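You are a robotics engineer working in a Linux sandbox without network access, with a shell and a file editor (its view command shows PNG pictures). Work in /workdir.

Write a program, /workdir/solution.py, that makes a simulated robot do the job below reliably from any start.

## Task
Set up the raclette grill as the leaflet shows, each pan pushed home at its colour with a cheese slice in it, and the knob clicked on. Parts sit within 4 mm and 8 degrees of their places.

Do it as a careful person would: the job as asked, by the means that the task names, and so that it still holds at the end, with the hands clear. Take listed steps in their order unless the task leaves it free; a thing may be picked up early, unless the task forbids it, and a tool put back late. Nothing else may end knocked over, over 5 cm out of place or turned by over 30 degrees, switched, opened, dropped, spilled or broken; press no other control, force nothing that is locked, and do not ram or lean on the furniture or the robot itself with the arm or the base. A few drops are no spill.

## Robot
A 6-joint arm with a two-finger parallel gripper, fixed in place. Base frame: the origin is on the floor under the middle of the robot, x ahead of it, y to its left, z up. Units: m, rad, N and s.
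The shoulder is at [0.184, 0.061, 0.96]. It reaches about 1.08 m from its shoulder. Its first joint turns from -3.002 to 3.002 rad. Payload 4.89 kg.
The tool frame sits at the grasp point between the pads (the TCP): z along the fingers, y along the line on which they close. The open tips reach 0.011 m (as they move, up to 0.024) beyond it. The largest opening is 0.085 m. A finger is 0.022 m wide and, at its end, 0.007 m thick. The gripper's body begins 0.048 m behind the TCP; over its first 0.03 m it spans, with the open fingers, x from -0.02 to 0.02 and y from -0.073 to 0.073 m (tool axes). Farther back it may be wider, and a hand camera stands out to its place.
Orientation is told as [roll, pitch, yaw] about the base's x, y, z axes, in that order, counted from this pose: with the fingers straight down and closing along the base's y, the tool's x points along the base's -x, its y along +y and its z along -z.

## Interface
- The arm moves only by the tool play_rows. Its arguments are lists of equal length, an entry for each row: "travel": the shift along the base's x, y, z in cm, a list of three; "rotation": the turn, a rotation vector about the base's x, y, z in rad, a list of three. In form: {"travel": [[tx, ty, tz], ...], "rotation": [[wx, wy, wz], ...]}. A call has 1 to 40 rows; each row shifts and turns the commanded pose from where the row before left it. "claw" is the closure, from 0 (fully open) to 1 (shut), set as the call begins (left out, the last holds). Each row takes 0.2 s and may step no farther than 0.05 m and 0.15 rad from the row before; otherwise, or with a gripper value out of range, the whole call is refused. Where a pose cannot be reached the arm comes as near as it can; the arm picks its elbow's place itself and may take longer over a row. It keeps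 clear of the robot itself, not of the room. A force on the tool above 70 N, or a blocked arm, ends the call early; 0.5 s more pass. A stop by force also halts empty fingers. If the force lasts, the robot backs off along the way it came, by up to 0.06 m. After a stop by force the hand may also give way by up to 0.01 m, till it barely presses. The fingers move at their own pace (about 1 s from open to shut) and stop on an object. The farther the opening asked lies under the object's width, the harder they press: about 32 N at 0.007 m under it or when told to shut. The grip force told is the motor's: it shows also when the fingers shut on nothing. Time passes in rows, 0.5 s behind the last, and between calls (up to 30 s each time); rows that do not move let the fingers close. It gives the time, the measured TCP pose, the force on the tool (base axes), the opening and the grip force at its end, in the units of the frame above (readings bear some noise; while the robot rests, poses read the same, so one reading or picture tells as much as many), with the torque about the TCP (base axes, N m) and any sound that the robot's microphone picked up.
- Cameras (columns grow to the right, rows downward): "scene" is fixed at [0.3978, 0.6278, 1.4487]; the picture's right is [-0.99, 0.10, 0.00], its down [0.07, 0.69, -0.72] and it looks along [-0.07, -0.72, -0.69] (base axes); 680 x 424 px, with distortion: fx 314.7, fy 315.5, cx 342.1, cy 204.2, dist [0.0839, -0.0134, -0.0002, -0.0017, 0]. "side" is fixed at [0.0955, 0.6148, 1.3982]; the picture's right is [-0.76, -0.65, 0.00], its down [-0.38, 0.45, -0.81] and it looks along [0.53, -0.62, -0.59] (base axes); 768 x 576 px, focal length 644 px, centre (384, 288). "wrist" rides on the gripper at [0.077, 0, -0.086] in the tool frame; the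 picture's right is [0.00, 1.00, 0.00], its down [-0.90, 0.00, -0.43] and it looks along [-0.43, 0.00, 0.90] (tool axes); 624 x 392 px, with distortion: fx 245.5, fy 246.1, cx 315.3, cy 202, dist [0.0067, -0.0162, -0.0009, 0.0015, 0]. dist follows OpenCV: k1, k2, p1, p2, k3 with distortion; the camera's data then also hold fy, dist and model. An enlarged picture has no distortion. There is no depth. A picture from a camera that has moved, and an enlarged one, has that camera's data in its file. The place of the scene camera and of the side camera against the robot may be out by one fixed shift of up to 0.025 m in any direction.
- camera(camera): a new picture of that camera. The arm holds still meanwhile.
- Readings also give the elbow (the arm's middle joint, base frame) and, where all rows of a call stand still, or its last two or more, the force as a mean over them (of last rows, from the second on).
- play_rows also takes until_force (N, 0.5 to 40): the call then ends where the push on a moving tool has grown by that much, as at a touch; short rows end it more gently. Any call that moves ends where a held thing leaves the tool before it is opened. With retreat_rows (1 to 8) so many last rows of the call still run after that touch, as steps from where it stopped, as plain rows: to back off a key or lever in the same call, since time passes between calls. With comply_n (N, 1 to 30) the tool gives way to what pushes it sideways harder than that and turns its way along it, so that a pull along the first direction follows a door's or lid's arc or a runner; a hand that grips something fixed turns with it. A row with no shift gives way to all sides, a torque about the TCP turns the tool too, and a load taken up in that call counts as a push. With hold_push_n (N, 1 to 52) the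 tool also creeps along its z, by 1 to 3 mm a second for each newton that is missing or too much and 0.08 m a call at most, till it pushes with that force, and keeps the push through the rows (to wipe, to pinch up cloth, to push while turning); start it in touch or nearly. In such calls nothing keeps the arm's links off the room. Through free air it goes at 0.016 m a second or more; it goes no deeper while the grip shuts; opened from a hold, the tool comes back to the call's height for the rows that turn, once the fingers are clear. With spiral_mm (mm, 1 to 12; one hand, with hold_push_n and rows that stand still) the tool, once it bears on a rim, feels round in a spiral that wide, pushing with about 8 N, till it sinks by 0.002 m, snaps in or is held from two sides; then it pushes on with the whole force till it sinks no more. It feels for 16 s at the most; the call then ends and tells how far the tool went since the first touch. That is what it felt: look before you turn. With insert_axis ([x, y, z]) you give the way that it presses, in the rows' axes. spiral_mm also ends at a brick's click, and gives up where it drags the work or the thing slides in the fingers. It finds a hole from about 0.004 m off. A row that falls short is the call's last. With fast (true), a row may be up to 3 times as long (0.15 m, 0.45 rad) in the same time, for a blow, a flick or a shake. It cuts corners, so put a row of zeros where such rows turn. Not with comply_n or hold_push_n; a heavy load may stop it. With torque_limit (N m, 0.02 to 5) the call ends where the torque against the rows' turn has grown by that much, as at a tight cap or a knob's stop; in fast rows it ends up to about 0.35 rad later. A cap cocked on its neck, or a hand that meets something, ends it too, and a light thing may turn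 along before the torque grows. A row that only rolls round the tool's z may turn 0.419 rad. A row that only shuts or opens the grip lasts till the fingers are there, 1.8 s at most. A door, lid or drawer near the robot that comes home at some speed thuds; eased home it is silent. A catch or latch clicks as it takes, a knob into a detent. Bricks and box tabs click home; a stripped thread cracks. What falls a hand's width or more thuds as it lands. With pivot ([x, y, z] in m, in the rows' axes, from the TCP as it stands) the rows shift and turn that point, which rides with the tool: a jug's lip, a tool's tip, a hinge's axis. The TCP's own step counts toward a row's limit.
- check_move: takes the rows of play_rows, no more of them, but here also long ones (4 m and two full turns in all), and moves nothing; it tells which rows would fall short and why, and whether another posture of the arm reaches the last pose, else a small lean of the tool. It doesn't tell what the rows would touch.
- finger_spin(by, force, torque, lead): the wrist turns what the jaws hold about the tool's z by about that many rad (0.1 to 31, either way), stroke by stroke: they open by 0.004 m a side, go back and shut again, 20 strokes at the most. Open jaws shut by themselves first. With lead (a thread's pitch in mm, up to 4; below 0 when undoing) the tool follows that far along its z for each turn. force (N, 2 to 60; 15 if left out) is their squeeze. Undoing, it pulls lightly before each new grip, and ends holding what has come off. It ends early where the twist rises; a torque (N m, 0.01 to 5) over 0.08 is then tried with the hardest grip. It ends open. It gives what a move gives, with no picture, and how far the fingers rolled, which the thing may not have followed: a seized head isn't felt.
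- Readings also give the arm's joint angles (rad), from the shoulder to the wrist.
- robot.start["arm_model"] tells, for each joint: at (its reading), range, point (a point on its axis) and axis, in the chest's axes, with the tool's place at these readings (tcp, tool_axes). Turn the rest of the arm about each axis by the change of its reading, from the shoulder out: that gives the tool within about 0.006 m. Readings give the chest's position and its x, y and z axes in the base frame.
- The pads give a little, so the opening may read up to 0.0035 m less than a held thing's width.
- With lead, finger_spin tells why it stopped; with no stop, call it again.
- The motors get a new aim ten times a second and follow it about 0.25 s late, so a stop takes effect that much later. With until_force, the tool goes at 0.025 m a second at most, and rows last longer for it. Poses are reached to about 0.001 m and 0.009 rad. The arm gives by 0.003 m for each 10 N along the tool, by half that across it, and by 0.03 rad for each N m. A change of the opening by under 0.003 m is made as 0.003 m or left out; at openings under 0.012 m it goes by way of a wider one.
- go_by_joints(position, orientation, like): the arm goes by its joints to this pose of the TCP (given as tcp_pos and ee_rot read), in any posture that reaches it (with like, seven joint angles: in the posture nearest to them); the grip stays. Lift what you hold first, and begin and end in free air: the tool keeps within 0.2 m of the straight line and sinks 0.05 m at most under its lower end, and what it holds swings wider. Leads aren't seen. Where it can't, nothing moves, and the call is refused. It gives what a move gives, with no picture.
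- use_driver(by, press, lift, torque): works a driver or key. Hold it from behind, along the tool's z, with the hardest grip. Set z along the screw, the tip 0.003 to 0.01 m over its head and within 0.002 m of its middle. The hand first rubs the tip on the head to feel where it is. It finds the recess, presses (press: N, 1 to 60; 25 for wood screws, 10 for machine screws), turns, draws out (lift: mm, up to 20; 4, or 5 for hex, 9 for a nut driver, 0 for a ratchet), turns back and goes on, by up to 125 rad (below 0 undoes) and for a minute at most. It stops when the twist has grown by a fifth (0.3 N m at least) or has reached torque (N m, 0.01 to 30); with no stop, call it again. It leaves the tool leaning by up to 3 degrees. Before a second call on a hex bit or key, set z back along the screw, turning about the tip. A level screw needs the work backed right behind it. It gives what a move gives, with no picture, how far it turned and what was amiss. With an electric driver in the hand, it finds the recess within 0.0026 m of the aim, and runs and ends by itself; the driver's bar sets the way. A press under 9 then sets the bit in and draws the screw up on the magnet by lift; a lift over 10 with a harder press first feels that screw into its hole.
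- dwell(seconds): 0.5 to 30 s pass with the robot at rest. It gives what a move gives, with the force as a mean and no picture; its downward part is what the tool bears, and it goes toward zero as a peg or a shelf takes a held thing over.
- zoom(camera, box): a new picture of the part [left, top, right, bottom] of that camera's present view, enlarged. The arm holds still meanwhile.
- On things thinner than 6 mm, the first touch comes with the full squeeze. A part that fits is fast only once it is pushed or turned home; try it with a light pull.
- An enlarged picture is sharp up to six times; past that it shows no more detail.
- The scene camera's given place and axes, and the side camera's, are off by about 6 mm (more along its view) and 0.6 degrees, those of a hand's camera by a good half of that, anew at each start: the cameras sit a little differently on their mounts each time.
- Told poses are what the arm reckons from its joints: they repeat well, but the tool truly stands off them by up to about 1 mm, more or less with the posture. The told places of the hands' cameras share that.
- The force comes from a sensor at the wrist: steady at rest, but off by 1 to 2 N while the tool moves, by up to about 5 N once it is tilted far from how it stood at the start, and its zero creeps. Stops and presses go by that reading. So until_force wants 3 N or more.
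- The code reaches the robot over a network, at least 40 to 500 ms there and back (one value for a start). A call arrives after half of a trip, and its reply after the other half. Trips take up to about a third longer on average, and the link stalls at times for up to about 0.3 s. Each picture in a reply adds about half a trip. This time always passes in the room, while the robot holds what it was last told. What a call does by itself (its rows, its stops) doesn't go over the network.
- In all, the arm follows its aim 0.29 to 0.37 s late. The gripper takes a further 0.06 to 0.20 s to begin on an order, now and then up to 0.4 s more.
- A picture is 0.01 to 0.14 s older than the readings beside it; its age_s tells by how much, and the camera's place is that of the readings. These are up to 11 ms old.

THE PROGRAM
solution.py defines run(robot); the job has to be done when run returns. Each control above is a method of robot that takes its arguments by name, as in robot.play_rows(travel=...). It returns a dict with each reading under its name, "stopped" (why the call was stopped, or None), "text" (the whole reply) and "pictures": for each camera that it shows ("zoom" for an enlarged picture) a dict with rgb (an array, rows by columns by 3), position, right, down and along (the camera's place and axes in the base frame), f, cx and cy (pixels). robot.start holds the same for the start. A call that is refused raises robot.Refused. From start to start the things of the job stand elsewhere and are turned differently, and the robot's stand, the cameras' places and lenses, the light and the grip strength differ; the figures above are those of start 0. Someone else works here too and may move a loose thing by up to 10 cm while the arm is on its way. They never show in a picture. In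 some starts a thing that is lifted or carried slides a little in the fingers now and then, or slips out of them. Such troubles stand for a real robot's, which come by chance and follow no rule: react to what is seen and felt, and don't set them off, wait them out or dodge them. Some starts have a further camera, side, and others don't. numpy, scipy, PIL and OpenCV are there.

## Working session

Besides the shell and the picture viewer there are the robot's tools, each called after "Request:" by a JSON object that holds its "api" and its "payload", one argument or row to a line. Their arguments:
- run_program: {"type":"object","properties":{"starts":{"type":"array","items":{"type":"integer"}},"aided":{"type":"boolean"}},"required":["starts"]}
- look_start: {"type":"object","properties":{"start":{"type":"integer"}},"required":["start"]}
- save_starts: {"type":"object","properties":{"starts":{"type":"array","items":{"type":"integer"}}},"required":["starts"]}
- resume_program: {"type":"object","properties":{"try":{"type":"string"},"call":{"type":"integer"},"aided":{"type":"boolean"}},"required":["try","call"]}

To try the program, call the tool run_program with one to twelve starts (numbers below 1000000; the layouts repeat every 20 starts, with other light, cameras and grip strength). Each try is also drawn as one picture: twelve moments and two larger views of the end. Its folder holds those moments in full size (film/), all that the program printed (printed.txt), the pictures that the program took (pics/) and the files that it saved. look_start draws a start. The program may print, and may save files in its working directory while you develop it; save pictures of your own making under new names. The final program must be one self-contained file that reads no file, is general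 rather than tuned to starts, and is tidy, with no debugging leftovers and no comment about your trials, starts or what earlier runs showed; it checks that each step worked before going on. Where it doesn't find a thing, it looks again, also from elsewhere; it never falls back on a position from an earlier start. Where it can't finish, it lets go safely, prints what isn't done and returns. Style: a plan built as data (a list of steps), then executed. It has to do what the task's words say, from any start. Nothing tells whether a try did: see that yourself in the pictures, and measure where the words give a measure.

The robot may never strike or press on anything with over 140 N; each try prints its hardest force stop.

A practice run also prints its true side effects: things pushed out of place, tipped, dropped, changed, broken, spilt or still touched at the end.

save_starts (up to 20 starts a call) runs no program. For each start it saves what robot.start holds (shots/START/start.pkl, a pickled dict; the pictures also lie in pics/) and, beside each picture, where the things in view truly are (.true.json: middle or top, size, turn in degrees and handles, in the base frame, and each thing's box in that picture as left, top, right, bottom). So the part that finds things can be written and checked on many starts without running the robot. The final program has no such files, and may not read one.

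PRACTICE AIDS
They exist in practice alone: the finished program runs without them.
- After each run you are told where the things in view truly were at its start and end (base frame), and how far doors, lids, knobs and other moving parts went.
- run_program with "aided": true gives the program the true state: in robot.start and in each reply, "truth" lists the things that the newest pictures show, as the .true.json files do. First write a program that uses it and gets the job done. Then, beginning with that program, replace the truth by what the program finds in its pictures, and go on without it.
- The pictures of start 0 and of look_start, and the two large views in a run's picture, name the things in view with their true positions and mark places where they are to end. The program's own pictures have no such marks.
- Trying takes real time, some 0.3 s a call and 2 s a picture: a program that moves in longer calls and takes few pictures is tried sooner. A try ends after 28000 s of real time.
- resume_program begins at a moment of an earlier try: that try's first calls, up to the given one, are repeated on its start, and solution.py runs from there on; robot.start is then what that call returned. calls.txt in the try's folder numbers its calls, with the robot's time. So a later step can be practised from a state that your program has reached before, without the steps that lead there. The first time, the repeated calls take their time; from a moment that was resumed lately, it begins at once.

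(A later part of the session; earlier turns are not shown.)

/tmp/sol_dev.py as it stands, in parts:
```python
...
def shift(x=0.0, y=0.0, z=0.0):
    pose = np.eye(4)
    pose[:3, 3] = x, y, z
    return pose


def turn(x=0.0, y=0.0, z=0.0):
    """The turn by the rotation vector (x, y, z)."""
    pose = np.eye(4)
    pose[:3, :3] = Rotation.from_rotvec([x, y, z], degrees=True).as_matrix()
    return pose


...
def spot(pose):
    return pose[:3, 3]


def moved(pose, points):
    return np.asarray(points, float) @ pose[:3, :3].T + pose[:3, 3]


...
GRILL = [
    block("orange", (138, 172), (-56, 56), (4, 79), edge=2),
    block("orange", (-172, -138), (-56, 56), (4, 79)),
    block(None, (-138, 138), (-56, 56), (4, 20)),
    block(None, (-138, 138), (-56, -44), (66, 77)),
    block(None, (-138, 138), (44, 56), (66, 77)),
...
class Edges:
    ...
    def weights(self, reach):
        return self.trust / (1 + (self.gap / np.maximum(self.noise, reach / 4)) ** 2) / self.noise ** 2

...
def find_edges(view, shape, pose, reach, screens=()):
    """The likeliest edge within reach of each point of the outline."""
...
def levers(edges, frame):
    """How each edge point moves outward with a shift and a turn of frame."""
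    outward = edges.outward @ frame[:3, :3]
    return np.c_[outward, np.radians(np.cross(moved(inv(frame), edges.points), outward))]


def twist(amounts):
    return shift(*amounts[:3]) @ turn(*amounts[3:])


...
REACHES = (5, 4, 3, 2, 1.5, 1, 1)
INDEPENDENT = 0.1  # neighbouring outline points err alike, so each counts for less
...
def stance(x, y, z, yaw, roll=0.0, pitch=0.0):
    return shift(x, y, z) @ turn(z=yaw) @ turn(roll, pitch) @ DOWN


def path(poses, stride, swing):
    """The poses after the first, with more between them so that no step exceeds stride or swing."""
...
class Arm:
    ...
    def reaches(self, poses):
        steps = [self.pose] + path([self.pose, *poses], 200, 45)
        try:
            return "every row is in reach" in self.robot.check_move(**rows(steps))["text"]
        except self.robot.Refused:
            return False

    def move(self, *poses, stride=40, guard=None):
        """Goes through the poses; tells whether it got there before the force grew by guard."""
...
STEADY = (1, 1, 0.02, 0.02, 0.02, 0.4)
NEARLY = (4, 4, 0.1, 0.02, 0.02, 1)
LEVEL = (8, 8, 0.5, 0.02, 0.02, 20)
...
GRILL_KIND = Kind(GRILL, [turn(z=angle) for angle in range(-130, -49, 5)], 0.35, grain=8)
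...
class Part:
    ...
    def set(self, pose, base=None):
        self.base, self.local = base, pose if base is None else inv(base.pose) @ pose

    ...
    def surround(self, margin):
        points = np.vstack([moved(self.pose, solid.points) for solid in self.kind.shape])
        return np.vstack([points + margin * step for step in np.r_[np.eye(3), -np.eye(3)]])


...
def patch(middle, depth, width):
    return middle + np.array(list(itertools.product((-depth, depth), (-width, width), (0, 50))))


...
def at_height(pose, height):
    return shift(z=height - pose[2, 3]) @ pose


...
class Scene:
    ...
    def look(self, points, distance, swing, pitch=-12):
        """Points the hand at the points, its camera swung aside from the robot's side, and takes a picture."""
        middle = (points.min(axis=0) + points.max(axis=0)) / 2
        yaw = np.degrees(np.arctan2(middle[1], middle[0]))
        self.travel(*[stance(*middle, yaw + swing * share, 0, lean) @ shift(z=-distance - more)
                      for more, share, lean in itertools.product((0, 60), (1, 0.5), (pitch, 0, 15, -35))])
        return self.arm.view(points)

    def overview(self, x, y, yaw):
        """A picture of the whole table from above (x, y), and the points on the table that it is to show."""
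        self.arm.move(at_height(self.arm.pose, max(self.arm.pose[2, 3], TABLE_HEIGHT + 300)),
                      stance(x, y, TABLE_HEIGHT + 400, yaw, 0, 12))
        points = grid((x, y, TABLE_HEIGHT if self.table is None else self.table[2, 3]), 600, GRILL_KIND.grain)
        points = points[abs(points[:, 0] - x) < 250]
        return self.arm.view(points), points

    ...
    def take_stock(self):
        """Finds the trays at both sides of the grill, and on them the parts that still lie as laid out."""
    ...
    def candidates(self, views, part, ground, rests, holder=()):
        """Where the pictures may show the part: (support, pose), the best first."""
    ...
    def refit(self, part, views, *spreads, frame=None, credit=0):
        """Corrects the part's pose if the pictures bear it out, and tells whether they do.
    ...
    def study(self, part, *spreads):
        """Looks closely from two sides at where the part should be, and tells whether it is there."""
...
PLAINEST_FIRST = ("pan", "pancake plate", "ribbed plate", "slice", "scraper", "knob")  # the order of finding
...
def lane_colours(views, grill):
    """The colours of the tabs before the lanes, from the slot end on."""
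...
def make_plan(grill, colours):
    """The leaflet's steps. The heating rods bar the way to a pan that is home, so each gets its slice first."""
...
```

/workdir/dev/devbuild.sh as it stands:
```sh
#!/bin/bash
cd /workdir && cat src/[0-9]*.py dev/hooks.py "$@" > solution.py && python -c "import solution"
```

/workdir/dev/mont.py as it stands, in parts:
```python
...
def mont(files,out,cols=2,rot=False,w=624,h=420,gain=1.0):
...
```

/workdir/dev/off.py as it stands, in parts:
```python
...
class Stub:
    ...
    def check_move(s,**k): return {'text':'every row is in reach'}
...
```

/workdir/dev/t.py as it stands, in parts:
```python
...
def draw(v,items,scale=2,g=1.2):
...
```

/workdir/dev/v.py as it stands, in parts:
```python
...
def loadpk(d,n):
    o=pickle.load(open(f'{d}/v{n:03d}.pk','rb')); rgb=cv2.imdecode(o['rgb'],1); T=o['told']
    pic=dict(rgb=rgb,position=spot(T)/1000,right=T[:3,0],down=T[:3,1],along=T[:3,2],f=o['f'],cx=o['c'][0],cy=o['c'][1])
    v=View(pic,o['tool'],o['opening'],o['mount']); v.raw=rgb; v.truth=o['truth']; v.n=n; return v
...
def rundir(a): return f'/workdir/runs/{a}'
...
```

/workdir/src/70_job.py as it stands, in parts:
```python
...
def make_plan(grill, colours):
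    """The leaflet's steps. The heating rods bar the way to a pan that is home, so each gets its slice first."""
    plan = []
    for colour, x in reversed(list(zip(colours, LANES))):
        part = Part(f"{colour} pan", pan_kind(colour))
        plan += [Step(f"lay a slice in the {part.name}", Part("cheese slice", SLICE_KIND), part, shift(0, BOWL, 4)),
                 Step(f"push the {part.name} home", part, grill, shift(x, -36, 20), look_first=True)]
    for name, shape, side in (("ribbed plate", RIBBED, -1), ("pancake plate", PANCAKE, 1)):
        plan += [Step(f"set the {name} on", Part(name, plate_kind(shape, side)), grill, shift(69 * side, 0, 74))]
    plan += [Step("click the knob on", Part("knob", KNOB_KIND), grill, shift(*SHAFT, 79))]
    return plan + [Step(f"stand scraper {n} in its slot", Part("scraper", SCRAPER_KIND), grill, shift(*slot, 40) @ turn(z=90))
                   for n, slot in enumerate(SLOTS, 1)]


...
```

View /workdir/v/a.png

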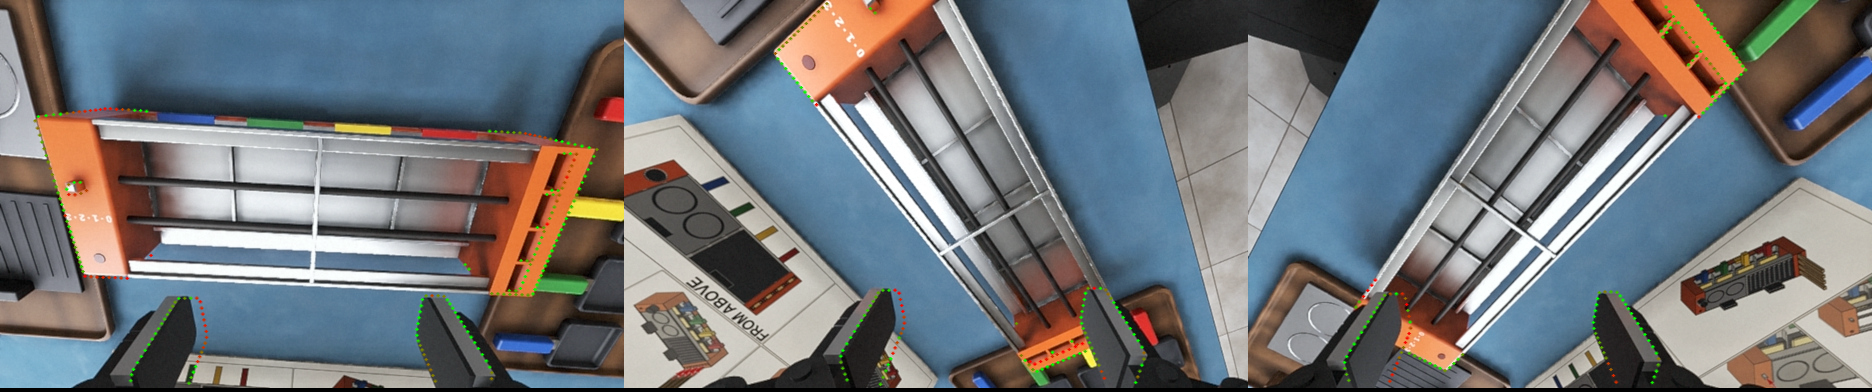

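```bash
cd /workdir; cat > dev/x_cal.py <<'E'

def _cal(views, grill):
    start, amounts = grill, np.zeros(12)
    stiffness = np.diag(1 / np.array([20, 20, 20, 0.01, 0.01, 5] + [3] * 3 + [0.5] * 3) ** 2)
    for reach in (10, 10, 8, 8, 6, 6) + REACHES:
        normal, pull = stiffness.copy(), -stiffness @ amounts
        for view in views:
            edges = find_edges(view, [s for s in GRILL if s.colour != 'line' or reach < 2], grill, reach, [view.hand])
            rows = np.c_[levers(edges, grill), -levers(edges, view.camera)]
            weighted = rows.T * edges.weights(reach) * INDEPENDENT
            normal, pull = normal + weighted @ rows, pull + weighted @ edges.gap
        amounts = amounts + np.linalg.solve(normal, pull)
        grill = start @ twist(amounts[:6])
        for view in views: view.mount = twist(amounts[6:])
    return views[0].mount, grill
def _run(robot):
    sc = Scene(Arm(robot)); arm = sc.arm
    view, points = sc.overview(560, 50, 0)
    pose = sc.candidates([view], sc.grill, points, GRILL_KIND.rests)[0][1]
    sc.grill.set(pose); sc.table = shift(*spot(pose)) @ turn(z=-90); _pk.dump(pose, open('rough.pk', 'wb'))
    V = [sc.look(sc.grill.surround(15), 220, swing, 0) for swing in (0, 60, -60)]
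    for x, views in ((-155, ((-70, -20), (0, 15), (70, -20))), (155, ((70, -20), (0, 15), (-70, -20)))):
        V += [sc.look(patch(moved(pose, (x, 0, 40)), 70, 45), 130, *a) for a in views]
    arm.mount, pose = _cal(V, pose); sc.grill.set(pose); sc.table = at_height(sc.table, pose[2, 3])
    sc.refit(sc.grill, V, STEADY); sc.grill.doubtful = sc.grill.laid_out = False
    plan = make_plan(sc.grill, lane_colours(V, pose)); print([s.words for s in plan[1:8:2]])
    sc.parts = [step.part for name in PLAINEST_FIRST for step in plan if step.part.name.endswith(name)]
    sc.take_stock()
    for part in (sc.parts[1], sc.parts[7], sc.parts[11], sc.parts[14]):
        if part.known:
            with suppress(Trouble): sc.study(part, NEARLY, LEVEL)
    if abs(spot(pose)[0] - 597) < 4:
        arm.move(at_height(arm.pose, 1050), stance(450, 50, 1000, 0))
        for y in (-150, -70, 0, 70, 140, 220, 300):
            o = []
            for lean in (0, 14, 25, 35, 45):
                xs = [x for x in range(120, 361, 15) if arm.reaches([stance(400, y, 850, 0, 0, lean), stance(x, y, 790, 0, 0, lean)])]; o.append(min(xs, default=None))
            print('reach y', y, o)
        for x, y, lean in ((230, -60, 14), (230, 70, 14), (230, 70, 35), (200, 0, 25)):
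            steps = [arm.pose] + path([arm.pose, stance(400, y, 850, 0, 0, lean), stance(x, y, 790, 0, 0, lean)], 200, 45); print(x, y, lean, robot.check_move(**rows(steps))['text'][:600])
E
dev/devbuild.sh dev/x_cal.py
```

```text
(no output)
```

Request:
{"api": "run_program", "payload": {
  "starts": [20,21,33,34,36,37,39,42,43,45,46,55],
  "aided": true
}}

```text
start 20: the program ran to its end; ended at 214 s after 690 calls; force stops 0; side effects: none; picture: runs/019_start20/film.png
truly, at the start (base frame, m): raclette grill middle [0.597, -0.009, 0.784], turned -89.0 degrees; red raclette pan middle [0.48, 0.275, 0.755], turned 0.0 degrees; yellow raclette pan middle [0.559, 0.275, 0.755], turned 0.0 degrees; green raclette pan middle [0.638, 0.274, 0.755], turned 0.0 degrees; blue raclette pan middle [0.717, 0.274, 0.755], turned 0.0 degrees; raclette slice middle [0.493, 0.397, 0.771], turned -90.0 degrees; raclette slice middle [0.703, 0.397, 0.771], turned -90.0 degrees; raclette slice middle [0.563, 0.397, 0.771], turned -90.0 degrees; raclette slice middle [0.633, 0.397, 0.771], turned -90.0 degrees; ribbed plate middle [0.648, -0.3, 0.76], turned -90.0 degrees; pancake plate middle [0.511, -0.3, 0.76], turned -90.0 degrees; cheese scraper middle [0.661, -0.423, 0.802], turned -90.0 degrees; cheese scraper middle [0.605, -0.423, 0.802], turned -90.0 degrees; cheese scraper middle [0.549, -0.423, 0.802], turned -90.0 degrees; cheese scraper middle [0.493, -0.423, 0.802], turned -90.0 degrees; heat knob middle [0.723, -0.42, 0.756], turned -90.0 degrees
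truly, at the end (base frame, m): raclette grill middle [0.597, -0.009, 0.784], turned -89.0 degrees; red raclette pan middle [0.48, 0.275, 0.755], turned 0.0 degrees; yellow raclette pan middle [0.559, 0.275, 0.755], turned 0.0 degrees; green raclette pan middle [0.638, 0.274, 0.755], turned 0.0 degrees; blue raclette pan middle [0.717, 0.274, 0.755], turned 0.0 degrees; raclette slice middle [0.493, 0.397, 0.771], turned -90.0 degrees; raclette slice middle [0.703, 0.397, 0.771], turned -90.0 degrees; raclette slice middle [0.563, 0.397, 0.771], turned -90.0 degrees; raclette slice middle [0.633, 0.397, 0.771], turned -90.0 degrees; ribbed plate middle [0.648, -0.3, 0.76], turned -90.0 degrees; pancake plate middle [0.511, -0.3, 0.76], turned -90.0 degrees; cheese scraper middle [0.661, -0.423, 0.802], turned -90.0 degrees; cheese scraper middle [0.605, -0.423, 0.802], turned -90.0 degrees; cheese scraper middle [0.549, -0.423, 0.802], turned -90.0 degrees; cheese scraper middle [0.493, -0.423, 0.802], turned -90.0 degrees; heat knob middle [0.723, -0.42, 0.756], turned -90.0 degrees

start 21: the program ran to its end; ended at 178 s after 90 calls; force stops 0; side effects: none; picture: runs/019_start21/film.png
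truly, at the start (base frame, m): raclette grill middle [0.468, 0.044, 0.784], turned -88.0 degrees; red raclette pan middle [0.38, 0.325, 0.755], turned 0.0 degrees; yellow raclette pan middle [0.459, 0.325, 0.755], turned 0.0 degrees; green raclette pan middle [0.538, 0.325, 0.755], turned 0.0 degrees; blue raclette pan middle [0.617, 0.324, 0.755], turned 0.0 degrees; raclette slice middle [0.393, 0.447, 0.771], turned -90.0 degrees; raclette slice middle [0.603, 0.447, 0.771], turned -90.0 degrees; raclette slice middle [0.463, 0.447, 0.771], turned -90.0 degrees; raclette slice middle [0.533, 0.447, 0.771], turned -90.0 degrees; ribbed plate middle [0.548, -0.25, 0.76], turned -90.0 degrees; pancake plate middle [0.411, -0.25, 0.76], turned -90.0 degrees; cheese scraper middle [0.562, -0.373, 0.802], turned -90.0 degrees; cheese scraper middle [0.506, -0.373, 0.802], turned -90.0 degrees; cheese scraper middle [0.45, -0.373, 0.802], turned -90.0 degrees; cheese scraper middle [0.394, -0.373, 0.802], turned -90.0 degrees; heat knob middle [0.623, -0.37, 0.756], turned -90.0 degrees
truly, at the end (base frame, m): raclette grill middle [0.468, 0.044, 0.784], turned -88.0 degrees; red raclette pan middle [0.38, 0.325, 0.755], turned 0.0 degrees; yellow raclette pan middle [0.459, 0.325, 0.755], turned 0.0 degrees; green raclette pan middle [0.538, 0.325, 0.755], turned 0.0 degrees; blue raclette pan middle [0.617, 0.324, 0.755], turned 0.0 degrees; raclette slice middle [0.393, 0.447, 0.771], turned -90.0 degrees; raclette slice middle [0.603, 0.447, 0.771], turned -90.0 degrees; raclette slice middle [0.463, 0.447, 0.771], turned -90.0 degrees; raclette slice middle [0.533, 0.447, 0.771], turned -90.0 degrees; ribbed plate middle [0.548, -0.25, 0.76], turned -90.0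 degrees; pancake plate middle [0.411, -0.25, 0.76], turned -90.0 degrees; cheese scraper middle [0.562, -0.373, 0.802], turned -90.0 degrees; cheese scraper middle [0.506, -0.373, 0.802], turned -90.0 degrees; cheese scraper middle [0.45, -0.373, 0.802], turned -90.0 degrees; cheese scraper middle [0.394, -0.373, 0.802], turned -90.0 degrees; heat knob middle [0.623, -0.37, 0.756], turned -90.0 degrees

start 33: the program ran to its end; ended at 209 s after 90 calls; force stops 0; side effects: none; picture: runs/019_start33/film.png
truly, at the start (base frame, m): raclette grill middle [0.603, -0.01, 0.784], turned -90.0 degrees; red raclette pan middle [0.48, 0.272, 0.755], turned 0.0 degrees; yellow raclette pan middle [0.559, 0.272, 0.755], turned 0.0 degrees; green raclette pan middle [0.638, 0.272, 0.755], turned 0.0 degrees; blue raclette pan middle [0.717, 0.272, 0.755], turned 0.0 degrees; raclette slice middle [0.493, 0.394, 0.771], turned -90.0 degrees; raclette slice middle [0.703, 0.395, 0.771], turned -90.0 degrees; raclette slice middle [0.563, 0.394, 0.771], turned -90.0 degrees; raclette slice middle [0.633, 0.394, 0.771], turned -90.0 degrees; ribbed plate middle [0.648, -0.3, 0.76], turned -90.0 degrees; pancake plate middle [0.511, -0.3, 0.76], turned -90.0 degrees; cheese scraper middle [0.662, -0.423, 0.802], turned -90.0 degrees; cheese scraper middle [0.606, -0.423, 0.802], turned -90.0 degrees; cheese scraper middle [0.55, -0.423, 0.802], turned -90.0 degrees; cheese scraper middle [0.494, -0.423, 0.802], turned -90.0 degrees; heat knob middle [0.723, -0.42, 0.756], turned -90.0 degrees
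truly, at the end (base frame, m): raclette grill middle [0.603, -0.01, 0.784], turned -90.0 degrees; red raclette pan middle [0.48, 0.272, 0.755], turned 0.0 degrees; yellow raclette pan middle [0.559, 0.272, 0.755], turned 0.0 degrees; green raclette pan middle [0.638, 0.272, 0.755], turned 0.0 degrees; blue raclette pan middle [0.717, 0.272, 0.755], turned 0.0 degrees; raclette slice middle [0.493, 0.394, 0.771], turned -90.0 degrees; raclette slice middle [0.703, 0.395, 0.771], turned -90.0 degrees; raclette slice middle [0.563, 0.394, 0.771], turned -90.0 degrees; raclette slice middle [0.633, 0.394, 0.771], turned -90.0 degrees; ribbed plate middle [0.648, -0.3, 0.76], turned -90.0 degrees; pancake plate middle [0.511, -0.3, 0.76], turned -90.0 degrees; cheese scraper middle [0.662, -0.423, 0.802], turned -90.0 degrees; cheese scraper middle [0.606, -0.423, 0.802], turned -90.0 degrees; cheese scraper middle [0.55, -0.423, 0.802], turned -90.0 degrees; cheese scraper middle [0.494, -0.423, 0.802], turned -90.0 degrees; heat knob middle [0.723, -0.42, 0.756], turned -90.0 degrees

start 34: the program ran to its end; ended at 176 s after 90 calls; force stops 0; side effects: none; picture: runs/019_start34/film.png
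truly, at the start (base frame, m): raclette grill middle [0.542, 0.092, 0.784], turned -89.0 degrees; red raclette pan middle [0.43, 0.375, 0.755], turned 0.0 degrees; yellow raclette pan middle [0.509, 0.375, 0.755], turned 0.0 degrees; green raclette pan middle [0.588, 0.375, 0.755], turned 0.0 degrees; blue raclette pan middle [0.667, 0.375, 0.755], turned 0.0 degrees; raclette slice middle [0.443, 0.497, 0.771], turned -90.0 degrees; raclette slice middle [0.653, 0.497, 0.771], turned -90.0 degrees; raclette slice middle [0.513, 0.497, 0.771], turned -90.0 degrees; raclette slice middle [0.583, 0.497, 0.771], turned -90.0 degrees; ribbed plate middle [0.582, -0.197, 0.76], turned -90.0 degrees; pancake plate middle [0.445, -0.198, 0.76], turned -89.0 degrees; cheese scraper middle [0.599, -0.32, 0.802], turned -89.0 degrees; cheese scraper middle [0.543, -0.32, 0.802], turned -89.0 degrees; cheese scraper middle [0.487, -0.321, 0.802], turned -90.0 degrees; cheese scraper middle [0.431, -0.321, 0.802], turned -90.0 degrees; heat knob middle [0.675, -0.322, 0.756], turned 176.0 degrees
truly, at the end (base frame, m): raclette grill middle [0.542, 0.092, 0.784], turned -89.0 degrees; red raclette pan middle [0.43, 0.375, 0.755], turned 0.0 degrees; yellow raclette pan middle [0.509, 0.375, 0.755], turned 0.0 degrees; green raclette pan middle [0.588, 0.375, 0.755], turned 0.0 degrees; blue raclette pan middle [0.667, 0.375, 0.755], turned 0.0 degrees; raclette slice middle [0.443, 0.497, 0.771], turned -90.0 degrees; raclette slice middle [0.653, 0.497, 0.771], turned -90.0 degrees; raclette slice middle [0.513, 0.497, 0.771], turned -90.0 degrees; raclette slice middle [0.583, 0.497, 0.771], turned -90.0 degrees; ribbed plate middle [0.582, -0.197, 0.76], turned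 -90.0 degrees; pancake plate middle [0.445, -0.198, 0.76], turned -89.0 degrees; cheese scraper middle [0.599, -0.32, 0.802], turned -89.0 degrees; cheese scraper middle [0.543, -0.32, 0.802], turned -89.0 degrees; cheese scraper middle [0.487, -0.321, 0.802], turned -90.0 degrees; cheese scraper middle [0.431, -0.321, 0.802], turned -90.0 degrees; heat knob middle [0.675, -0.322, 0.756], turned 176.0 degrees

start 36: the program ran to its end; ended at 171 s after 90 calls; force stops 0; side effects: none; picture: runs/019_start36/film.png
truly, at the start (base frame, m): raclette grill middle [0.696, 0.043, 0.784], turned -93.0 degrees; red raclette pan middle [0.579, 0.325, 0.755], turned 0.0 degrees; yellow raclette pan middle [0.658, 0.325, 0.755], turned 0.0 degrees; green raclette pan middle [0.737, 0.325, 0.755], turned 0.0 degrees; blue raclette pan middle [0.816, 0.325, 0.755], turned 0.0 degrees; raclette slice middle [0.593, 0.447, 0.771], turned -90.0 degrees; raclette slice middle [0.803, 0.447, 0.771], turned -90.0 degrees; raclette slice middle [0.663, 0.447, 0.771], turned -90.0 degrees; raclette slice middle [0.733, 0.447, 0.771], turned -90.0 degrees; ribbed plate middle [0.748, -0.25, 0.76], turned -90.0 degrees; pancake plate middle [0.611, -0.25, 0.76], turned -90.0 degrees; cheese scraper middle [0.762, -0.373, 0.802], turned -90.0 degrees; cheese scraper middle [0.706, -0.373, 0.802], turned -90.0 degrees; cheese scraper middle [0.65, -0.373, 0.802], turned -90.0 degrees; cheese scraper middle [0.594, -0.373, 0.802], turned -90.0 degrees; heat knob middle [0.823, -0.37, 0.756], turned -90.0 degrees
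truly, at the end (base frame, m): raclette grill middle [0.696, 0.043, 0.784], turned -93.0 degrees; red raclette pan middle [0.579, 0.325, 0.755], turned 0.0 degrees; yellow raclette pan middle [0.658, 0.325, 0.755], turned 0.0 degrees; green raclette pan middle [0.737, 0.325, 0.755], turned 0.0 degrees; blue raclette pan middle [0.816, 0.325, 0.755], turned 0.0 degrees; raclette slice middle [0.593, 0.447, 0.771], turned -90.0 degrees; raclette slice middle [0.803, 0.447, 0.771], turned -90.0 degrees; raclette slice middle [0.663, 0.447, 0.771], turned -90.0 degrees; raclette slice middle [0.733, 0.447, 0.771], turned -90.0 degrees; ribbed plate middle [0.748, -0.25, 0.76], turned -90.0 degrees; pancake plate middle [0.611, -0.25, 0.76], turned -90.0 degrees; cheese scraper middle [0.762, -0.373, 0.802], turned -90.0 degrees; cheese scraper middle [0.706, -0.373, 0.802], turned -90.0 degrees; cheese scraper middle [0.65, -0.373, 0.802], turned -90.0 degrees; cheese scraper middle [0.594, -0.373, 0.802], turned -90.0 degrees; heat knob middle [0.823, -0.37, 0.756], turned -90.0 degrees

start 37: the program ran to its end; ended at 189 s after 90 calls; force stops 0; side effects: none; picture: runs/019_start37/film.png
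truly, at the start (base frame, m): raclette grill middle [0.645, 0.1, 0.784], turned -93.0 degrees; red raclette pan middle [0.53, 0.375, 0.755], turned 0.0 degrees; yellow raclette pan middle [0.609, 0.375, 0.755], turned 0.0 degrees; green raclette pan middle [0.688, 0.374, 0.755], turned 0.0 degrees; blue raclette pan middle [0.767, 0.374, 0.755], turned 0.0 degrees; raclette slice middle [0.543, 0.497, 0.771], turned -90.0 degrees; raclette slice middle [0.753, 0.497, 0.771], turned -90.0 degrees; raclette slice middle [0.613, 0.497, 0.771], turned -90.0 degrees; raclette slice middle [0.683, 0.497, 0.771], turned -90.0 degrees; ribbed plate middle [0.698, -0.2, 0.76], turned -90.0 degrees; pancake plate middle [0.561, -0.2, 0.76], turned -90.0 degrees; cheese scraper middle [0.712, -0.323, 0.802], turned -90.0 degrees; cheese scraper middle [0.656, -0.323, 0.802], turned -90.0 degrees; cheese scraper middle [0.6, -0.323, 0.802], turned -90.0 degrees; cheese scraper middle [0.544, -0.323, 0.802], turned -90.0 degrees; heat knob middle [0.773, -0.32, 0.756], turned -90.0 degrees
truly, at the end (base frame, m): raclette grill middle [0.645, 0.1, 0.784], turned -93.0 degrees; red raclette pan middle [0.53, 0.375, 0.755], turned 0.0 degrees; yellow raclette pan middle [0.609, 0.375, 0.755], turned 0.0 degrees; green raclette pan middle [0.688, 0.374, 0.755], turned 0.0 degrees; blue raclette pan middle [0.767, 0.374, 0.755], turned 0.0 degrees; raclette slice middle [0.543, 0.497, 0.771], turned -90.0 degrees; raclette slice middle [0.753, 0.497, 0.771], turned -90.0 degrees; raclette slice middle [0.613, 0.497, 0.771], turned -90.0 degrees; raclette slice middle [0.683, 0.497, 0.771], turned -90.0 degrees; ribbed plate middle [0.698, -0.2, 0.76], turned -90.0 degrees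; pancake plate middle [0.561, -0.2, 0.76], turned -90.0 degrees; cheese scraper middle [0.712, -0.323, 0.802], turned -90.0 degrees; cheese scraper middle [0.656, -0.323, 0.802], turned -90.0 degrees; cheese scraper middle [0.6, -0.323, 0.802], turned -90.0 degrees; cheese scraper middle [0.544, -0.323, 0.802], turned -90.0 degrees; heat knob middle [0.773, -0.32, 0.756], turned -90.0 degrees

start 39: the program ran to its end; ended at 163 s after 90 calls; force stops 0; side effects: none; picture: runs/019_start39/film.png
truly, at the start (base frame, m): raclette grill middle [0.553, 0.09, 0.784], turned -90.0 degrees; red raclette pan middle [0.429, 0.375, 0.755], turned 0.0 degrees; yellow raclette pan middle [0.508, 0.375, 0.755], turned 0.0 degrees; green raclette pan middle [0.587, 0.375, 0.755], turned 0.0 degrees; blue raclette pan middle [0.666, 0.375, 0.755], turned 0.0 degrees; raclette slice middle [0.443, 0.497, 0.771], turned -90.0 degrees; raclette slice middle [0.653, 0.497, 0.771], turned -90.0 degrees; raclette slice middle [0.513, 0.497, 0.771], turned -90.0 degrees; raclette slice middle [0.583, 0.497, 0.771], turned -90.0 degrees; ribbed plate middle [0.598, -0.2, 0.76], turned -90.0 degrees; pancake plate middle [0.461, -0.2, 0.76], turned -90.0 degrees; cheese scraper middle [0.612, -0.323, 0.802], turned -90.0 degrees; cheese scraper middle [0.556, -0.323, 0.802], turned -90.0 degrees; cheese scraper middle [0.5, -0.323, 0.802], turned -90.0 degrees; cheese scraper middle [0.444, -0.323, 0.802], turned -90.0 degrees; heat knob middle [0.673, -0.32, 0.756], turned -90.0 degrees
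truly, at the end (base frame, m): raclette grill middle [0.553, 0.09, 0.784], turned -90.0 degrees; red raclette pan middle [0.429, 0.375, 0.755], turned 0.0 degrees; yellow raclette pan middle [0.508, 0.375, 0.755], turned 0.0 degrees; green raclette pan middle [0.587, 0.375, 0.755], turned 0.0 degrees; blue raclette pan middle [0.666, 0.375, 0.755], turned 0.0 degrees; raclette slice middle [0.443, 0.497, 0.771], turned -90.0 degrees; raclette slice middle [0.653, 0.497, 0.771], turned -90.0 degrees; raclette slice middle [0.513, 0.497, 0.771], turned -90.0 degrees; raclette slice middle [0.583, 0.497, 0.771], turned -90.0 degrees; ribbed plate middle [0.598, -0.2, 0.76], turned -90.0 degrees; pancake plate middle [0.461, -0.2, 0.76], turned -90.0 degrees; cheese scraper middle [0.612, -0.323, 0.802], turned -90.0 degrees; cheese scraper middle [0.556, -0.323, 0.802], turned -90.0 degrees; cheese scraper middle [0.5, -0.323, 0.802], turned -90.0 degrees; cheese scraper middle [0.444, -0.323, 0.802], turned -90.0 degrees; heat knob middle [0.673, -0.32, 0.756], turned -90.0 degrees

start 42: the program ran to its end; ended at 176 s after 90 calls; force stops 0; side effects: none; picture: runs/019_start42/film.png
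truly, at the start (base frame, m): raclette grill middle [0.481, 0.147, 0.784], turned -89.0 degrees; red raclette pan middle [0.379, 0.425, 0.755], turned 0.0 degrees; yellow raclette pan middle [0.458, 0.425, 0.755], turned 0.0 degrees; green raclette pan middle [0.537, 0.425, 0.755], turned 0.0 degrees; blue raclette pan middle [0.616, 0.425, 0.755], turned 0.0 degrees; raclette slice middle [0.393, 0.547, 0.771], turned -90.0 degrees; raclette slice middle [0.603, 0.547, 0.771], turned -90.0 degrees; raclette slice middle [0.463, 0.547, 0.771], turned -90.0 degrees; raclette slice middle [0.533, 0.547, 0.771], turned -90.0 degrees; ribbed plate middle [0.548, -0.15, 0.76], turned -90.0 degrees; pancake plate middle [0.411, -0.15, 0.76], turned -90.0 degrees; cheese scraper middle [0.562, -0.273, 0.802], turned -90.0 degrees; cheese scraper middle [0.506, -0.273, 0.802], turned -90.0 degrees; cheese scraper middle [0.45, -0.273, 0.802], turned -90.0 degrees; cheese scraper middle [0.394, -0.273, 0.802], turned -90.0 degrees; heat knob middle [0.623, -0.27, 0.756], turned -90.0 degrees
truly, at the end (base frame, m): raclette grill middle [0.481, 0.147, 0.784], turned -89.0 degrees; red raclette pan middle [0.379, 0.425, 0.755], turned 0.0 degrees; yellow raclette pan middle [0.458, 0.425, 0.755], turned 0.0 degrees; green raclette pan middle [0.537, 0.425, 0.755], turned 0.0 degrees; blue raclette pan middle [0.616, 0.425, 0.755], turned 0.0 degrees; raclette slice middle [0.393, 0.547, 0.771], turned -90.0 degrees; raclette slice middle [0.603, 0.547, 0.771], turned -90.0 degrees; raclette slice middle [0.463, 0.547, 0.771], turned -90.0 degrees; raclette slice middle [0.533, 0.547, 0.771], turned -90.0 degrees; ribbed plate middle [0.548, -0.15, 0.76], turned -90.0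 degrees; pancake plate middle [0.411, -0.15, 0.76], turned -90.0 degrees; cheese scraper middle [0.562, -0.273, 0.802], turned -90.0 degrees; cheese scraper middle [0.506, -0.273, 0.802], turned -90.0 degrees; cheese scraper middle [0.45, -0.273, 0.802], turned -90.0 degrees; cheese scraper middle [0.394, -0.273, 0.802], turned -90.0 degrees; heat knob middle [0.623, -0.27, 0.756], turned -90.0 degrees

start 43: the program ran to its end; ended at 179 s after 90 calls; force stops 0; side effects: none; picture: runs/019_start43/film.png
truly, at the start (base frame, m): raclette grill middle [0.503, 0.04, 0.784], turned -90.0 degrees; red raclette pan middle [0.379, 0.325, 0.755], turned 0.0 degrees; yellow raclette pan middle [0.458, 0.325, 0.755], turned 0.0 degrees; green raclette pan middle [0.537, 0.325, 0.755], turned 0.0 degrees; blue raclette pan middle [0.616, 0.325, 0.755], turned 0.0 degrees; raclette slice middle [0.393, 0.447, 0.771], turned -90.0 degrees; raclette slice middle [0.603, 0.447, 0.771], turned -90.0 degrees; raclette slice middle [0.463, 0.447, 0.771], turned -90.0 degrees; raclette slice middle [0.533, 0.447, 0.771], turned -90.0 degrees; ribbed plate middle [0.548, -0.25, 0.76], turned -90.0 degrees; pancake plate middle [0.409, -0.234, 0.76], turned -176.0 degrees; cheese scraper middle [0.562, -0.373, 0.802], turned -90.0 degrees; cheese scraper middle [0.506, -0.373, 0.802], turned -90.0 degrees; cheese scraper middle [0.45, -0.373, 0.802], turned -90.0 degrees; cheese scraper middle [0.394, -0.373, 0.802], turned -90.0 degrees; heat knob middle [0.623, -0.37, 0.756], turned -90.0 degrees
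truly, at the end (base frame, m): raclette grill middle [0.503, 0.04, 0.784], turned -90.0 degrees; red raclette pan middle [0.379, 0.325, 0.755], turned 0.0 degrees; yellow raclette pan middle [0.458, 0.325, 0.755], turned 0.0 degrees; green raclette pan middle [0.537, 0.325, 0.755], turned 0.0 degrees; blue raclette pan middle [0.616, 0.325, 0.755], turned 0.0 degrees; raclette slice middle [0.393, 0.447, 0.771], turned -90.0 degrees; raclette slice middle [0.603, 0.447, 0.771], turned -90.0 degrees; raclette slice middle [0.463, 0.447, 0.771], turned -90.0 degrees; raclette slice middle [0.533, 0.447, 0.771], turned -90.0 degrees; ribbed plate middle [0.548, -0.25, 0.76], turned -90.0 degrees; pancake plate middle [0.409, -0.234, 0.76], turned -176.0 degrees; cheese scraper middle [0.562, -0.373, 0.802], turned -90.0 degrees; cheese scraper middle [0.506, -0.373, 0.802], turned -90.0 degrees; cheese scraper middle [0.45, -0.373, 0.802], turned -90.0 degrees; cheese scraper middle [0.394, -0.373, 0.802], turned -90.0 degrees; heat knob middle [0.623, -0.37, 0.756], turned -90.0 degrees

start 45: the program ran to its end; ended at 184 s after 90 calls; force stops 0; side effects: none; picture: runs/019_start45/film.png
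truly, at the start (base frame, m): raclette grill middle [0.647, 0.099, 0.784], turned -90.0 degrees; red raclette pan middle [0.529, 0.375, 0.755], turned 0.0 degrees; yellow raclette pan middle [0.608, 0.375, 0.755], turned 0.0 degrees; green raclette pan middle [0.687, 0.375, 0.755], turned 0.0 degrees; blue raclette pan middle [0.766, 0.375, 0.755], turned 0.0 degrees; raclette slice middle [0.543, 0.497, 0.771], turned -90.0 degrees; raclette slice middle [0.753, 0.497, 0.771], turned -90.0 degrees; raclette slice middle [0.613, 0.497, 0.771], turned -90.0 degrees; raclette slice middle [0.683, 0.497, 0.771], turned -90.0 degrees; ribbed plate middle [0.697, -0.2, 0.76], turned -89.0 degrees; pancake plate middle [0.56, -0.202, 0.76], turned -89.0 degrees; cheese scraper middle [0.712, -0.323, 0.802], turned -89.0 degrees; cheese scraper middle [0.656, -0.324, 0.802], turned -89.0 degrees; cheese scraper middle [0.6, -0.324, 0.802], turned -89.0 degrees; cheese scraper middle [0.544, -0.325, 0.802], turned -89.0 degrees; heat knob middle [0.773, -0.32, 0.756], turned -89.0 degrees
truly, at the end (base frame, m): raclette grill middle [0.647, 0.099, 0.784], turned -90.0 degrees; red raclette pan middle [0.529, 0.375, 0.755], turned 0.0 degrees; yellow raclette pan middle [0.608, 0.375, 0.755], turned 0.0 degrees; green raclette pan middle [0.687, 0.375, 0.755], turned 0.0 degrees; blue raclette pan middle [0.766, 0.375, 0.755], turned 0.0 degrees; raclette slice middle [0.543, 0.497, 0.771], turned -90.0 degrees; raclette slice middle [0.753, 0.497, 0.771], turned -90.0 degrees; raclette slice middle [0.613, 0.497, 0.771], turned -90.0 degrees; raclette slice middle [0.683, 0.497, 0.771], turned -90.0 degrees; ribbed plate middle [0.697, -0.2, 0.76], turned -89.0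 degrees; pancake plate middle [0.56, -0.202, 0.76], turned -89.0 degrees; cheese scraper middle [0.712, -0.323, 0.802], turned -89.0 degrees; cheese scraper middle [0.656, -0.324, 0.802], turned -89.0 degrees; cheese scraper middle [0.6, -0.324, 0.802], turned -89.0 degrees; cheese scraper middle [0.544, -0.325, 0.802], turned -89.0 degrees; heat knob middle [0.773, -0.32, 0.756], turned -89.0 degrees

start 46: the program ran to its end; ended at 181 s after 90 calls; force stops 0; side effects: none; picture: runs/019_start46/film.png
truly, at the start (base frame, m): raclette grill middle [0.676, 0.043, 0.784], turned -89.0 degrees; red raclette pan middle [0.58, 0.325, 0.755], turned 0.0 degrees; yellow raclette pan middle [0.659, 0.324, 0.755], turned 0.0 degrees; green raclette pan middle [0.738, 0.324, 0.755], turned 0.0 degrees; blue raclette pan middle [0.817, 0.324, 0.755], turned 0.0 degrees; raclette slice middle [0.593, 0.447, 0.771], turned -90.0 degrees; raclette slice middle [0.803, 0.447, 0.771], turned -90.0 degrees; raclette slice middle [0.663, 0.447, 0.771], turned -90.0 degrees; raclette slice middle [0.733, 0.447, 0.771], turned -90.0 degrees; ribbed plate middle [0.748, -0.25, 0.76], turned -90.0 degrees; pancake plate middle [0.611, -0.25, 0.76], turned -90.0 degrees; cheese scraper middle [0.762, -0.373, 0.802], turned -90.0 degrees; cheese scraper middle [0.706, -0.373, 0.802], turned -90.0 degrees; cheese scraper middle [0.65, -0.373, 0.802], turned -90.0 degrees; cheese scraper middle [0.594, -0.373, 0.802], turned -90.0 degrees; heat knob middle [0.823, -0.37, 0.756], turned -90.0 degrees
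truly, at the end (base frame, m): raclette grill middle [0.676, 0.043, 0.784], turned -89.0 degrees; red raclette pan middle [0.58, 0.325, 0.755], turned 0.0 degrees; yellow raclette pan middle [0.659, 0.324, 0.755], turned 0.0 degrees; green raclette pan middle [0.738, 0.324, 0.755], turned 0.0 degrees; blue raclette pan middle [0.817, 0.324, 0.755], turned 0.0 degrees; raclette slice middle [0.593, 0.447, 0.771], turned -90.0 degrees; raclette slice middle [0.803, 0.447, 0.771], turned -90.0 degrees; raclette slice middle [0.663, 0.447, 0.771], turned -90.0 degrees; raclette slice middle [0.733, 0.447, 0.771], turned -90.0 degrees; ribbed plate middle [0.748, -0.25, 0.76], turned -90.0 degrees; pancake plate middle [0.611, -0.25, 0.76], turned -90.0 degrees; cheese scraper middle [0.762, -0.373, 0.802], turned -90.0 degrees; cheese scraper middle [0.706, -0.373, 0.802], turned -90.0 degrees; cheese scraper middle [0.65, -0.373, 0.802], turned -90.0 degrees; cheese scraper middle [0.594, -0.373, 0.802], turned -90.0 degrees; heat knob middle [0.823, -0.37, 0.756], turned -90.0 degrees

start 55: the program ran to its end; ended at 201 s after 90 calls; force stops 0; side effects: none; picture: runs/019_start55/film.png
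truly, at the start (base frame, m): raclette grill middle [0.577, 0.153, 0.784], turned -90.0 degrees; red raclette pan middle [0.479, 0.425, 0.755], turned 0.0 degrees; yellow raclette pan middle [0.558, 0.425, 0.755], turned 0.0 degrees; green raclette pan middle [0.637, 0.425, 0.755], turned 0.0 degrees; blue raclette pan middle [0.716, 0.425, 0.755], turned 0.0 degrees; raclette slice middle [0.493, 0.547, 0.771], turned -90.0 degrees; raclette slice middle [0.703, 0.547, 0.771], turned -90.0 degrees; raclette slice middle [0.563, 0.547, 0.771], turned -90.0 degrees; raclette slice middle [0.633, 0.547, 0.771], turned -90.0 degrees; ribbed plate middle [0.648, -0.15, 0.76], turned -90.0 degrees; pancake plate middle [0.511, -0.15, 0.76], turned -90.0 degrees; cheese scraper middle [0.662, -0.273, 0.802], turned -90.0 degrees; cheese scraper middle [0.606, -0.273, 0.802], turned -90.0 degrees; cheese scraper middle [0.55, -0.273, 0.802], turned -90.0 degrees; cheese scraper middle [0.494, -0.273, 0.802], turned -90.0 degrees; heat knob middle [0.723, -0.27, 0.756], turned -90.0 degrees
truly, at the end (base frame, m): raclette grill middle [0.577, 0.153, 0.784], turned -90.0 degrees; red raclette pan middle [0.479, 0.425, 0.755], turned 0.0 degrees; yellow raclette pan middle [0.558, 0.425, 0.755], turned 0.0 degrees; green raclette pan middle [0.637, 0.425, 0.755], turned 0.0 degrees; blue raclette pan middle [0.716, 0.425, 0.755], turned 0.0 degrees; raclette slice middle [0.493, 0.547, 0.771], turned -90.0 degrees; raclette slice middle [0.703, 0.547, 0.771], turned -90.0 degrees; raclette slice middle [0.563, 0.547, 0.771], turned -90.0 degrees; raclette slice middle [0.633, 0.547, 0.771], turned -90.0 degrees; ribbed plate middle [0.648, -0.15, 0.76], turned -90.0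 degrees; pancake plate middle [0.511, -0.15, 0.76], turned -90.0 degrees; cheese scraper middle [0.662, -0.273, 0.802], turned -90.0 degrees; cheese scraper middle [0.606, -0.273, 0.802], turned -90.0 degrees; cheese scraper middle [0.55, -0.273, 0.802], turned -90.0 degrees; cheese scraper middle [0.494, -0.273, 0.802], turned -90.0 degrees; heat knob middle [0.723, -0.27, 0.756], turned -90.0 degrees
```

```bash
cd /workdir
for d in runs/019*; do grep -v '^$' $d/printed.txt | head -3 | tr '\n' ' ' | sed -e 's/fit _run grill v\[[^]]*\]//; s/d \[[^]]*\] \[[^]]*\]//; s/grill \[.*//; s/push the //g; s/ pan home//g' | cut -c1-190; echo; done; grep -h "MISSING\|FAIL" runs/019*/printed.txt | cut -c1-150; grep -A12 "reach y -150" runs/019_start20/printed.txt | cut -c1-420
```

```text
     sup 0.72  err [-0.9  0.5 -0.8] yaw 0.3 tilt 0.0/0 ['blue', 'green', 'yellow', 'red'] [82s] mount [-3.3 -0.3 -5.8] [0.3 0.2 0.3] 

     sup 0.82  err [-0.4  0.2  0.2] yaw 0.3 tilt 0.0/0 ['blue', 'green', 'yellow', 'red'] [90s] mount [ 5.9 -1.1  2.6] [-0.2 -0.1  0.1] 

     sup 0.76  err [-0.9 -0.1  0.1] yaw -0.0 tilt 0.0/0 ['blue', 'green', 'yellow', 'red'] [111s] mount [0.  0.9 2.5] [-0.3  0.3  0.1] 

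     sup 0.82  err [-0.2  1.1 -0.3] yaw -0.1 tilt 0.0/0 ['blue', 'green', 'yellow', 'red'] [92s] mount [ 1.7 -3.9  0.5] [-0.3 -0.1 -0. ] 

     sup 0.76  err [0.8 0.6 0.2] yaw 0.4 tilt 0.0/0 ['blue', 'green', 'yellow', 'red'] [86s] mount [0.6 2.6 6.8] [ 0.1  0.3 -0.1] 

     sup 0.86  err [-0.1  1.2 -0.5] yaw 0.2 tilt 0.0/0 ['blue', 'green', 'yellow', 'red'] [97s] mount [-1.  -1.9  0.9] [-0.1 -0.1 -0.1] 

     sup 0.85  err [ 0.  -0.6  0.1] yaw -0.1 tilt 0.0/0 ['blue', 'green', 'yellow', 'red'] [84s] mount [-2.  -0.5  2.8] [ 0.2 -0.1 -0.2] 

     sup 0.73  err [-0.3  0.2  0.2] yaw 0.3 tilt 0.0/0 ['blue', 'green', 'yellow', 'red'] [89s] mount [ 0.3  1.7 -0.4] [0.4 0.  0.2] 

     sup 0.76  err [-0.   0.6  0. ] yaw 0.1 tilt 0.0/0 ['blue', 'green', 'yellow', 'red'] [89s] mount [ 0.2 -0.5 -4.8] [-0.1 -0.  -0.2] 

     sup 0.77  err [-0.1 -1.2 -0.6] yaw -0.5 tilt 0.0/0 ['blue', 'green', 'yellow', 'red'] [95s] mount [ 2.8  1.9 -2.9] [ 0.1 -0.  -0.1] 

     sup 0.81  err [ 0.3 -0.5  0.1] yaw 0.0 tilt 0.0/0 ['blue', 'green', 'yellow', 'red'] [92s] mount [0.  0.  2.7] [-0.2  0.   0.1] 

     sup 0.80  err [-0.3  0.6 -0.3] yaw 0.4 tilt 0.0/0 ['blue', 'green', 'yellow', 'red'] [106s] mount [ 2.9 -3.6  3.8] [-0.3  0.1  0. ] 

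  stock ribbed plate [0, 0]   MISSING
  stock ribbed plate [0, 0]   MISSING
  stock ribbed plate [0, 0]   MISSING
  stock pancake plate [0, 0]   MISSING
  stock ribbed plate [0, 0]   MISSING
    FAIL study knob v[22, 23] sup 0.11(max 0.16) d [0. 0. 0.] [0. 0. 0.] err [  3.3 195.   -0.3] yaw -0.8 tilt 0.0/0
reach y -150 [285, 225, 180, 180, 180]
reach y -70 [330, 255, 210, 180, 180]
reach y 0 [330, 270, 225, 180, 180]
reach y 70 [330, 255, 210, 180, 180]
reach y 140 [300, 225, 180, 180, 180]
reach y 220 [225, 150, 120, 120, 120]
reach y 300 [120, 120, 120, 120, 120]
230 -60 14 would fall short: row 2 (row 2: the arm would meet the robot's body; short by 0.025 m and 0.0 rad; no clear posture reaches the last pose from here; it does with the tool turned by [-0.262, 0.0, 0.07] rad about the base axes)
230 70 14 would fall short: row 2 (row 2: the arm would meet the robot's body; short by 0.02 m and 0.0 rad; no clear posture reaches the last pose from here; it does with the tool turned by [-0.175, 0.192, 0.052] rad about the base axes)
230 70 35 every row is in reach
200 0 25 would fall short: row 3 (row 3: the arm would meet the robot's body; short by 0.013 m and 0.0 rad; no clear posture reaches the last pose from here; it does with the tool turned by [-0.175, 0.192, 0.07] rad about the base axes)
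end 172.4 cpu 49.092268807 
```

```bash
cd /workdir/dev; export OMP_NUM_THREADS=1; for d in ../runs/019*; do echo $(basename $d) $(grep "stock" $d/printed.txt | sed -E 's/ *stock ([a-z]+).* (\[[0-9.]+, [0-9.]+\]) .*(err \[[^]]*\]|MISSING).*/\2/' | tr -d ' ' | sed 's/0\././g' | tr '\n' ' '); done; cat > /tmp/m.py <<'E'
from v import *
ims=[]
for a in sys.argv[1:]:
    r,ns=a.split(':')
    for n in ns.split(','):
        v=loadpk(rundir(r),int(n)); im=draw(v,[],1,1.0); cv2.putText(im,f'{r} {n}',(4,16),0,0.55,(255,0,255),2); ims.append(im)
mont(ims,'/workdir/v/a.png',min(4,len(ims)),w=400,h=251)
E
L=$(grep -l "MISSING\|FAIL" ../runs/019*/printed.txt | cut -d/ -f3 | sed 's/$/:14,15/'); PYTHONPATH=$PYTHONPATH:/workdir/dev python /tmp/m.py $L
```

```text
019_start20 [.63,0] [.68,0] [.64,0] [.68,0] [0,.67] [0,.5] [.84,0] [.84,0] [.83,0] [.81,0] [0,.61] [0,.58] [0,.55] [0,.52] [0,.45]
019_start21 [.65,0] [.67,0] [.57,0] [.6,0] [0,.51] [0,0] [.81,0] [.81,0] [.8,0] [.76,0] [0,.57] [0,.52] [0,.51] [0,.51] [.27,.35]
019_start33 [.61,0] [.55,0] [.48,0] [.51,0] [0,.54] [0,0] [.86,0] [.84,0] [.84,0] [.81,0] [0,.54] [0,.52] [0,.49] [0,.42] [.29,.34]
019_start34 [.83,.34] [.83,0] [.86,0] [.83,0] [0,.75] [0,.64] [.86,0] [.85,0] [.83,0] [.83,0] [0,.63] [0,.61] [0,.59] [0,.59] [0,.55]
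019_start36 [.73,0] [.76,0] [.78,0] [.8,0] [0,.65] [0,.53] [.82,0] [.81,0] [.81,0] [.76,0] [0,.52] [0,.5] [0,.48] [0,.45] [0,.56]
019_start37 [.78,.34] [.81,0] [.78,0] [.74,0] [0,.59] [0,0] [.85,0] [.84,0] [.84,0] [.82,0] [0,.64] [0,.62] [0,.61] [0,.6] [0,.32]
019_start39 [.89,0] [.9,0] [.89,0] [.88,0] [0,.69] [0,.63] [.84,0] [.83,0] [.83,0] [.82,0] [0,.63] [0,.62] [0,.59] [0,.55] [0,.67]
019_start42 [.74,0] [.77,0] [.73,0] [.8,0] [0,.67] [0,.5] [.79,0] [.78,0] [.74,0] [.73,0] [0,.59] [0,.58] [0,.57] [0,.57] [0,.55]
019_start43 [.73,0] [.77,0] [.78,0] [.83,0] [0,.72] [0,.61] [.83,0] [.82,0] [.8,0] [.8,0] [0,.63] [0,.62] [0,.61] [0,.58] [0,.54]
019_start45 [.83,0] [.82,0] [.75,0] [.89,0] [0,.73] [0,.58] [.82,0] [.82,0] [.81,0] [.79,0] [0,.62] [0,.62] [0,.56] [0,.55] [0,.49]
019_start46 [.71,.32] [.75,0] [.59,0] [.71,0] [0,.55] [0,.34] [.81,0] [.79,0] [.77,0] [.71,0] [0,.54] [0,.52] [0,.51] [0,.47] [.24,.35]
019_start55 [.69,0] [.65,0] [.62,0] [.6,0] [0,0] [0,0] [.86,0] [.86,0] [.86,0] [.85,0] [0,.67] [0,.65] [0,.66] [0,.64] [0,.26]
```

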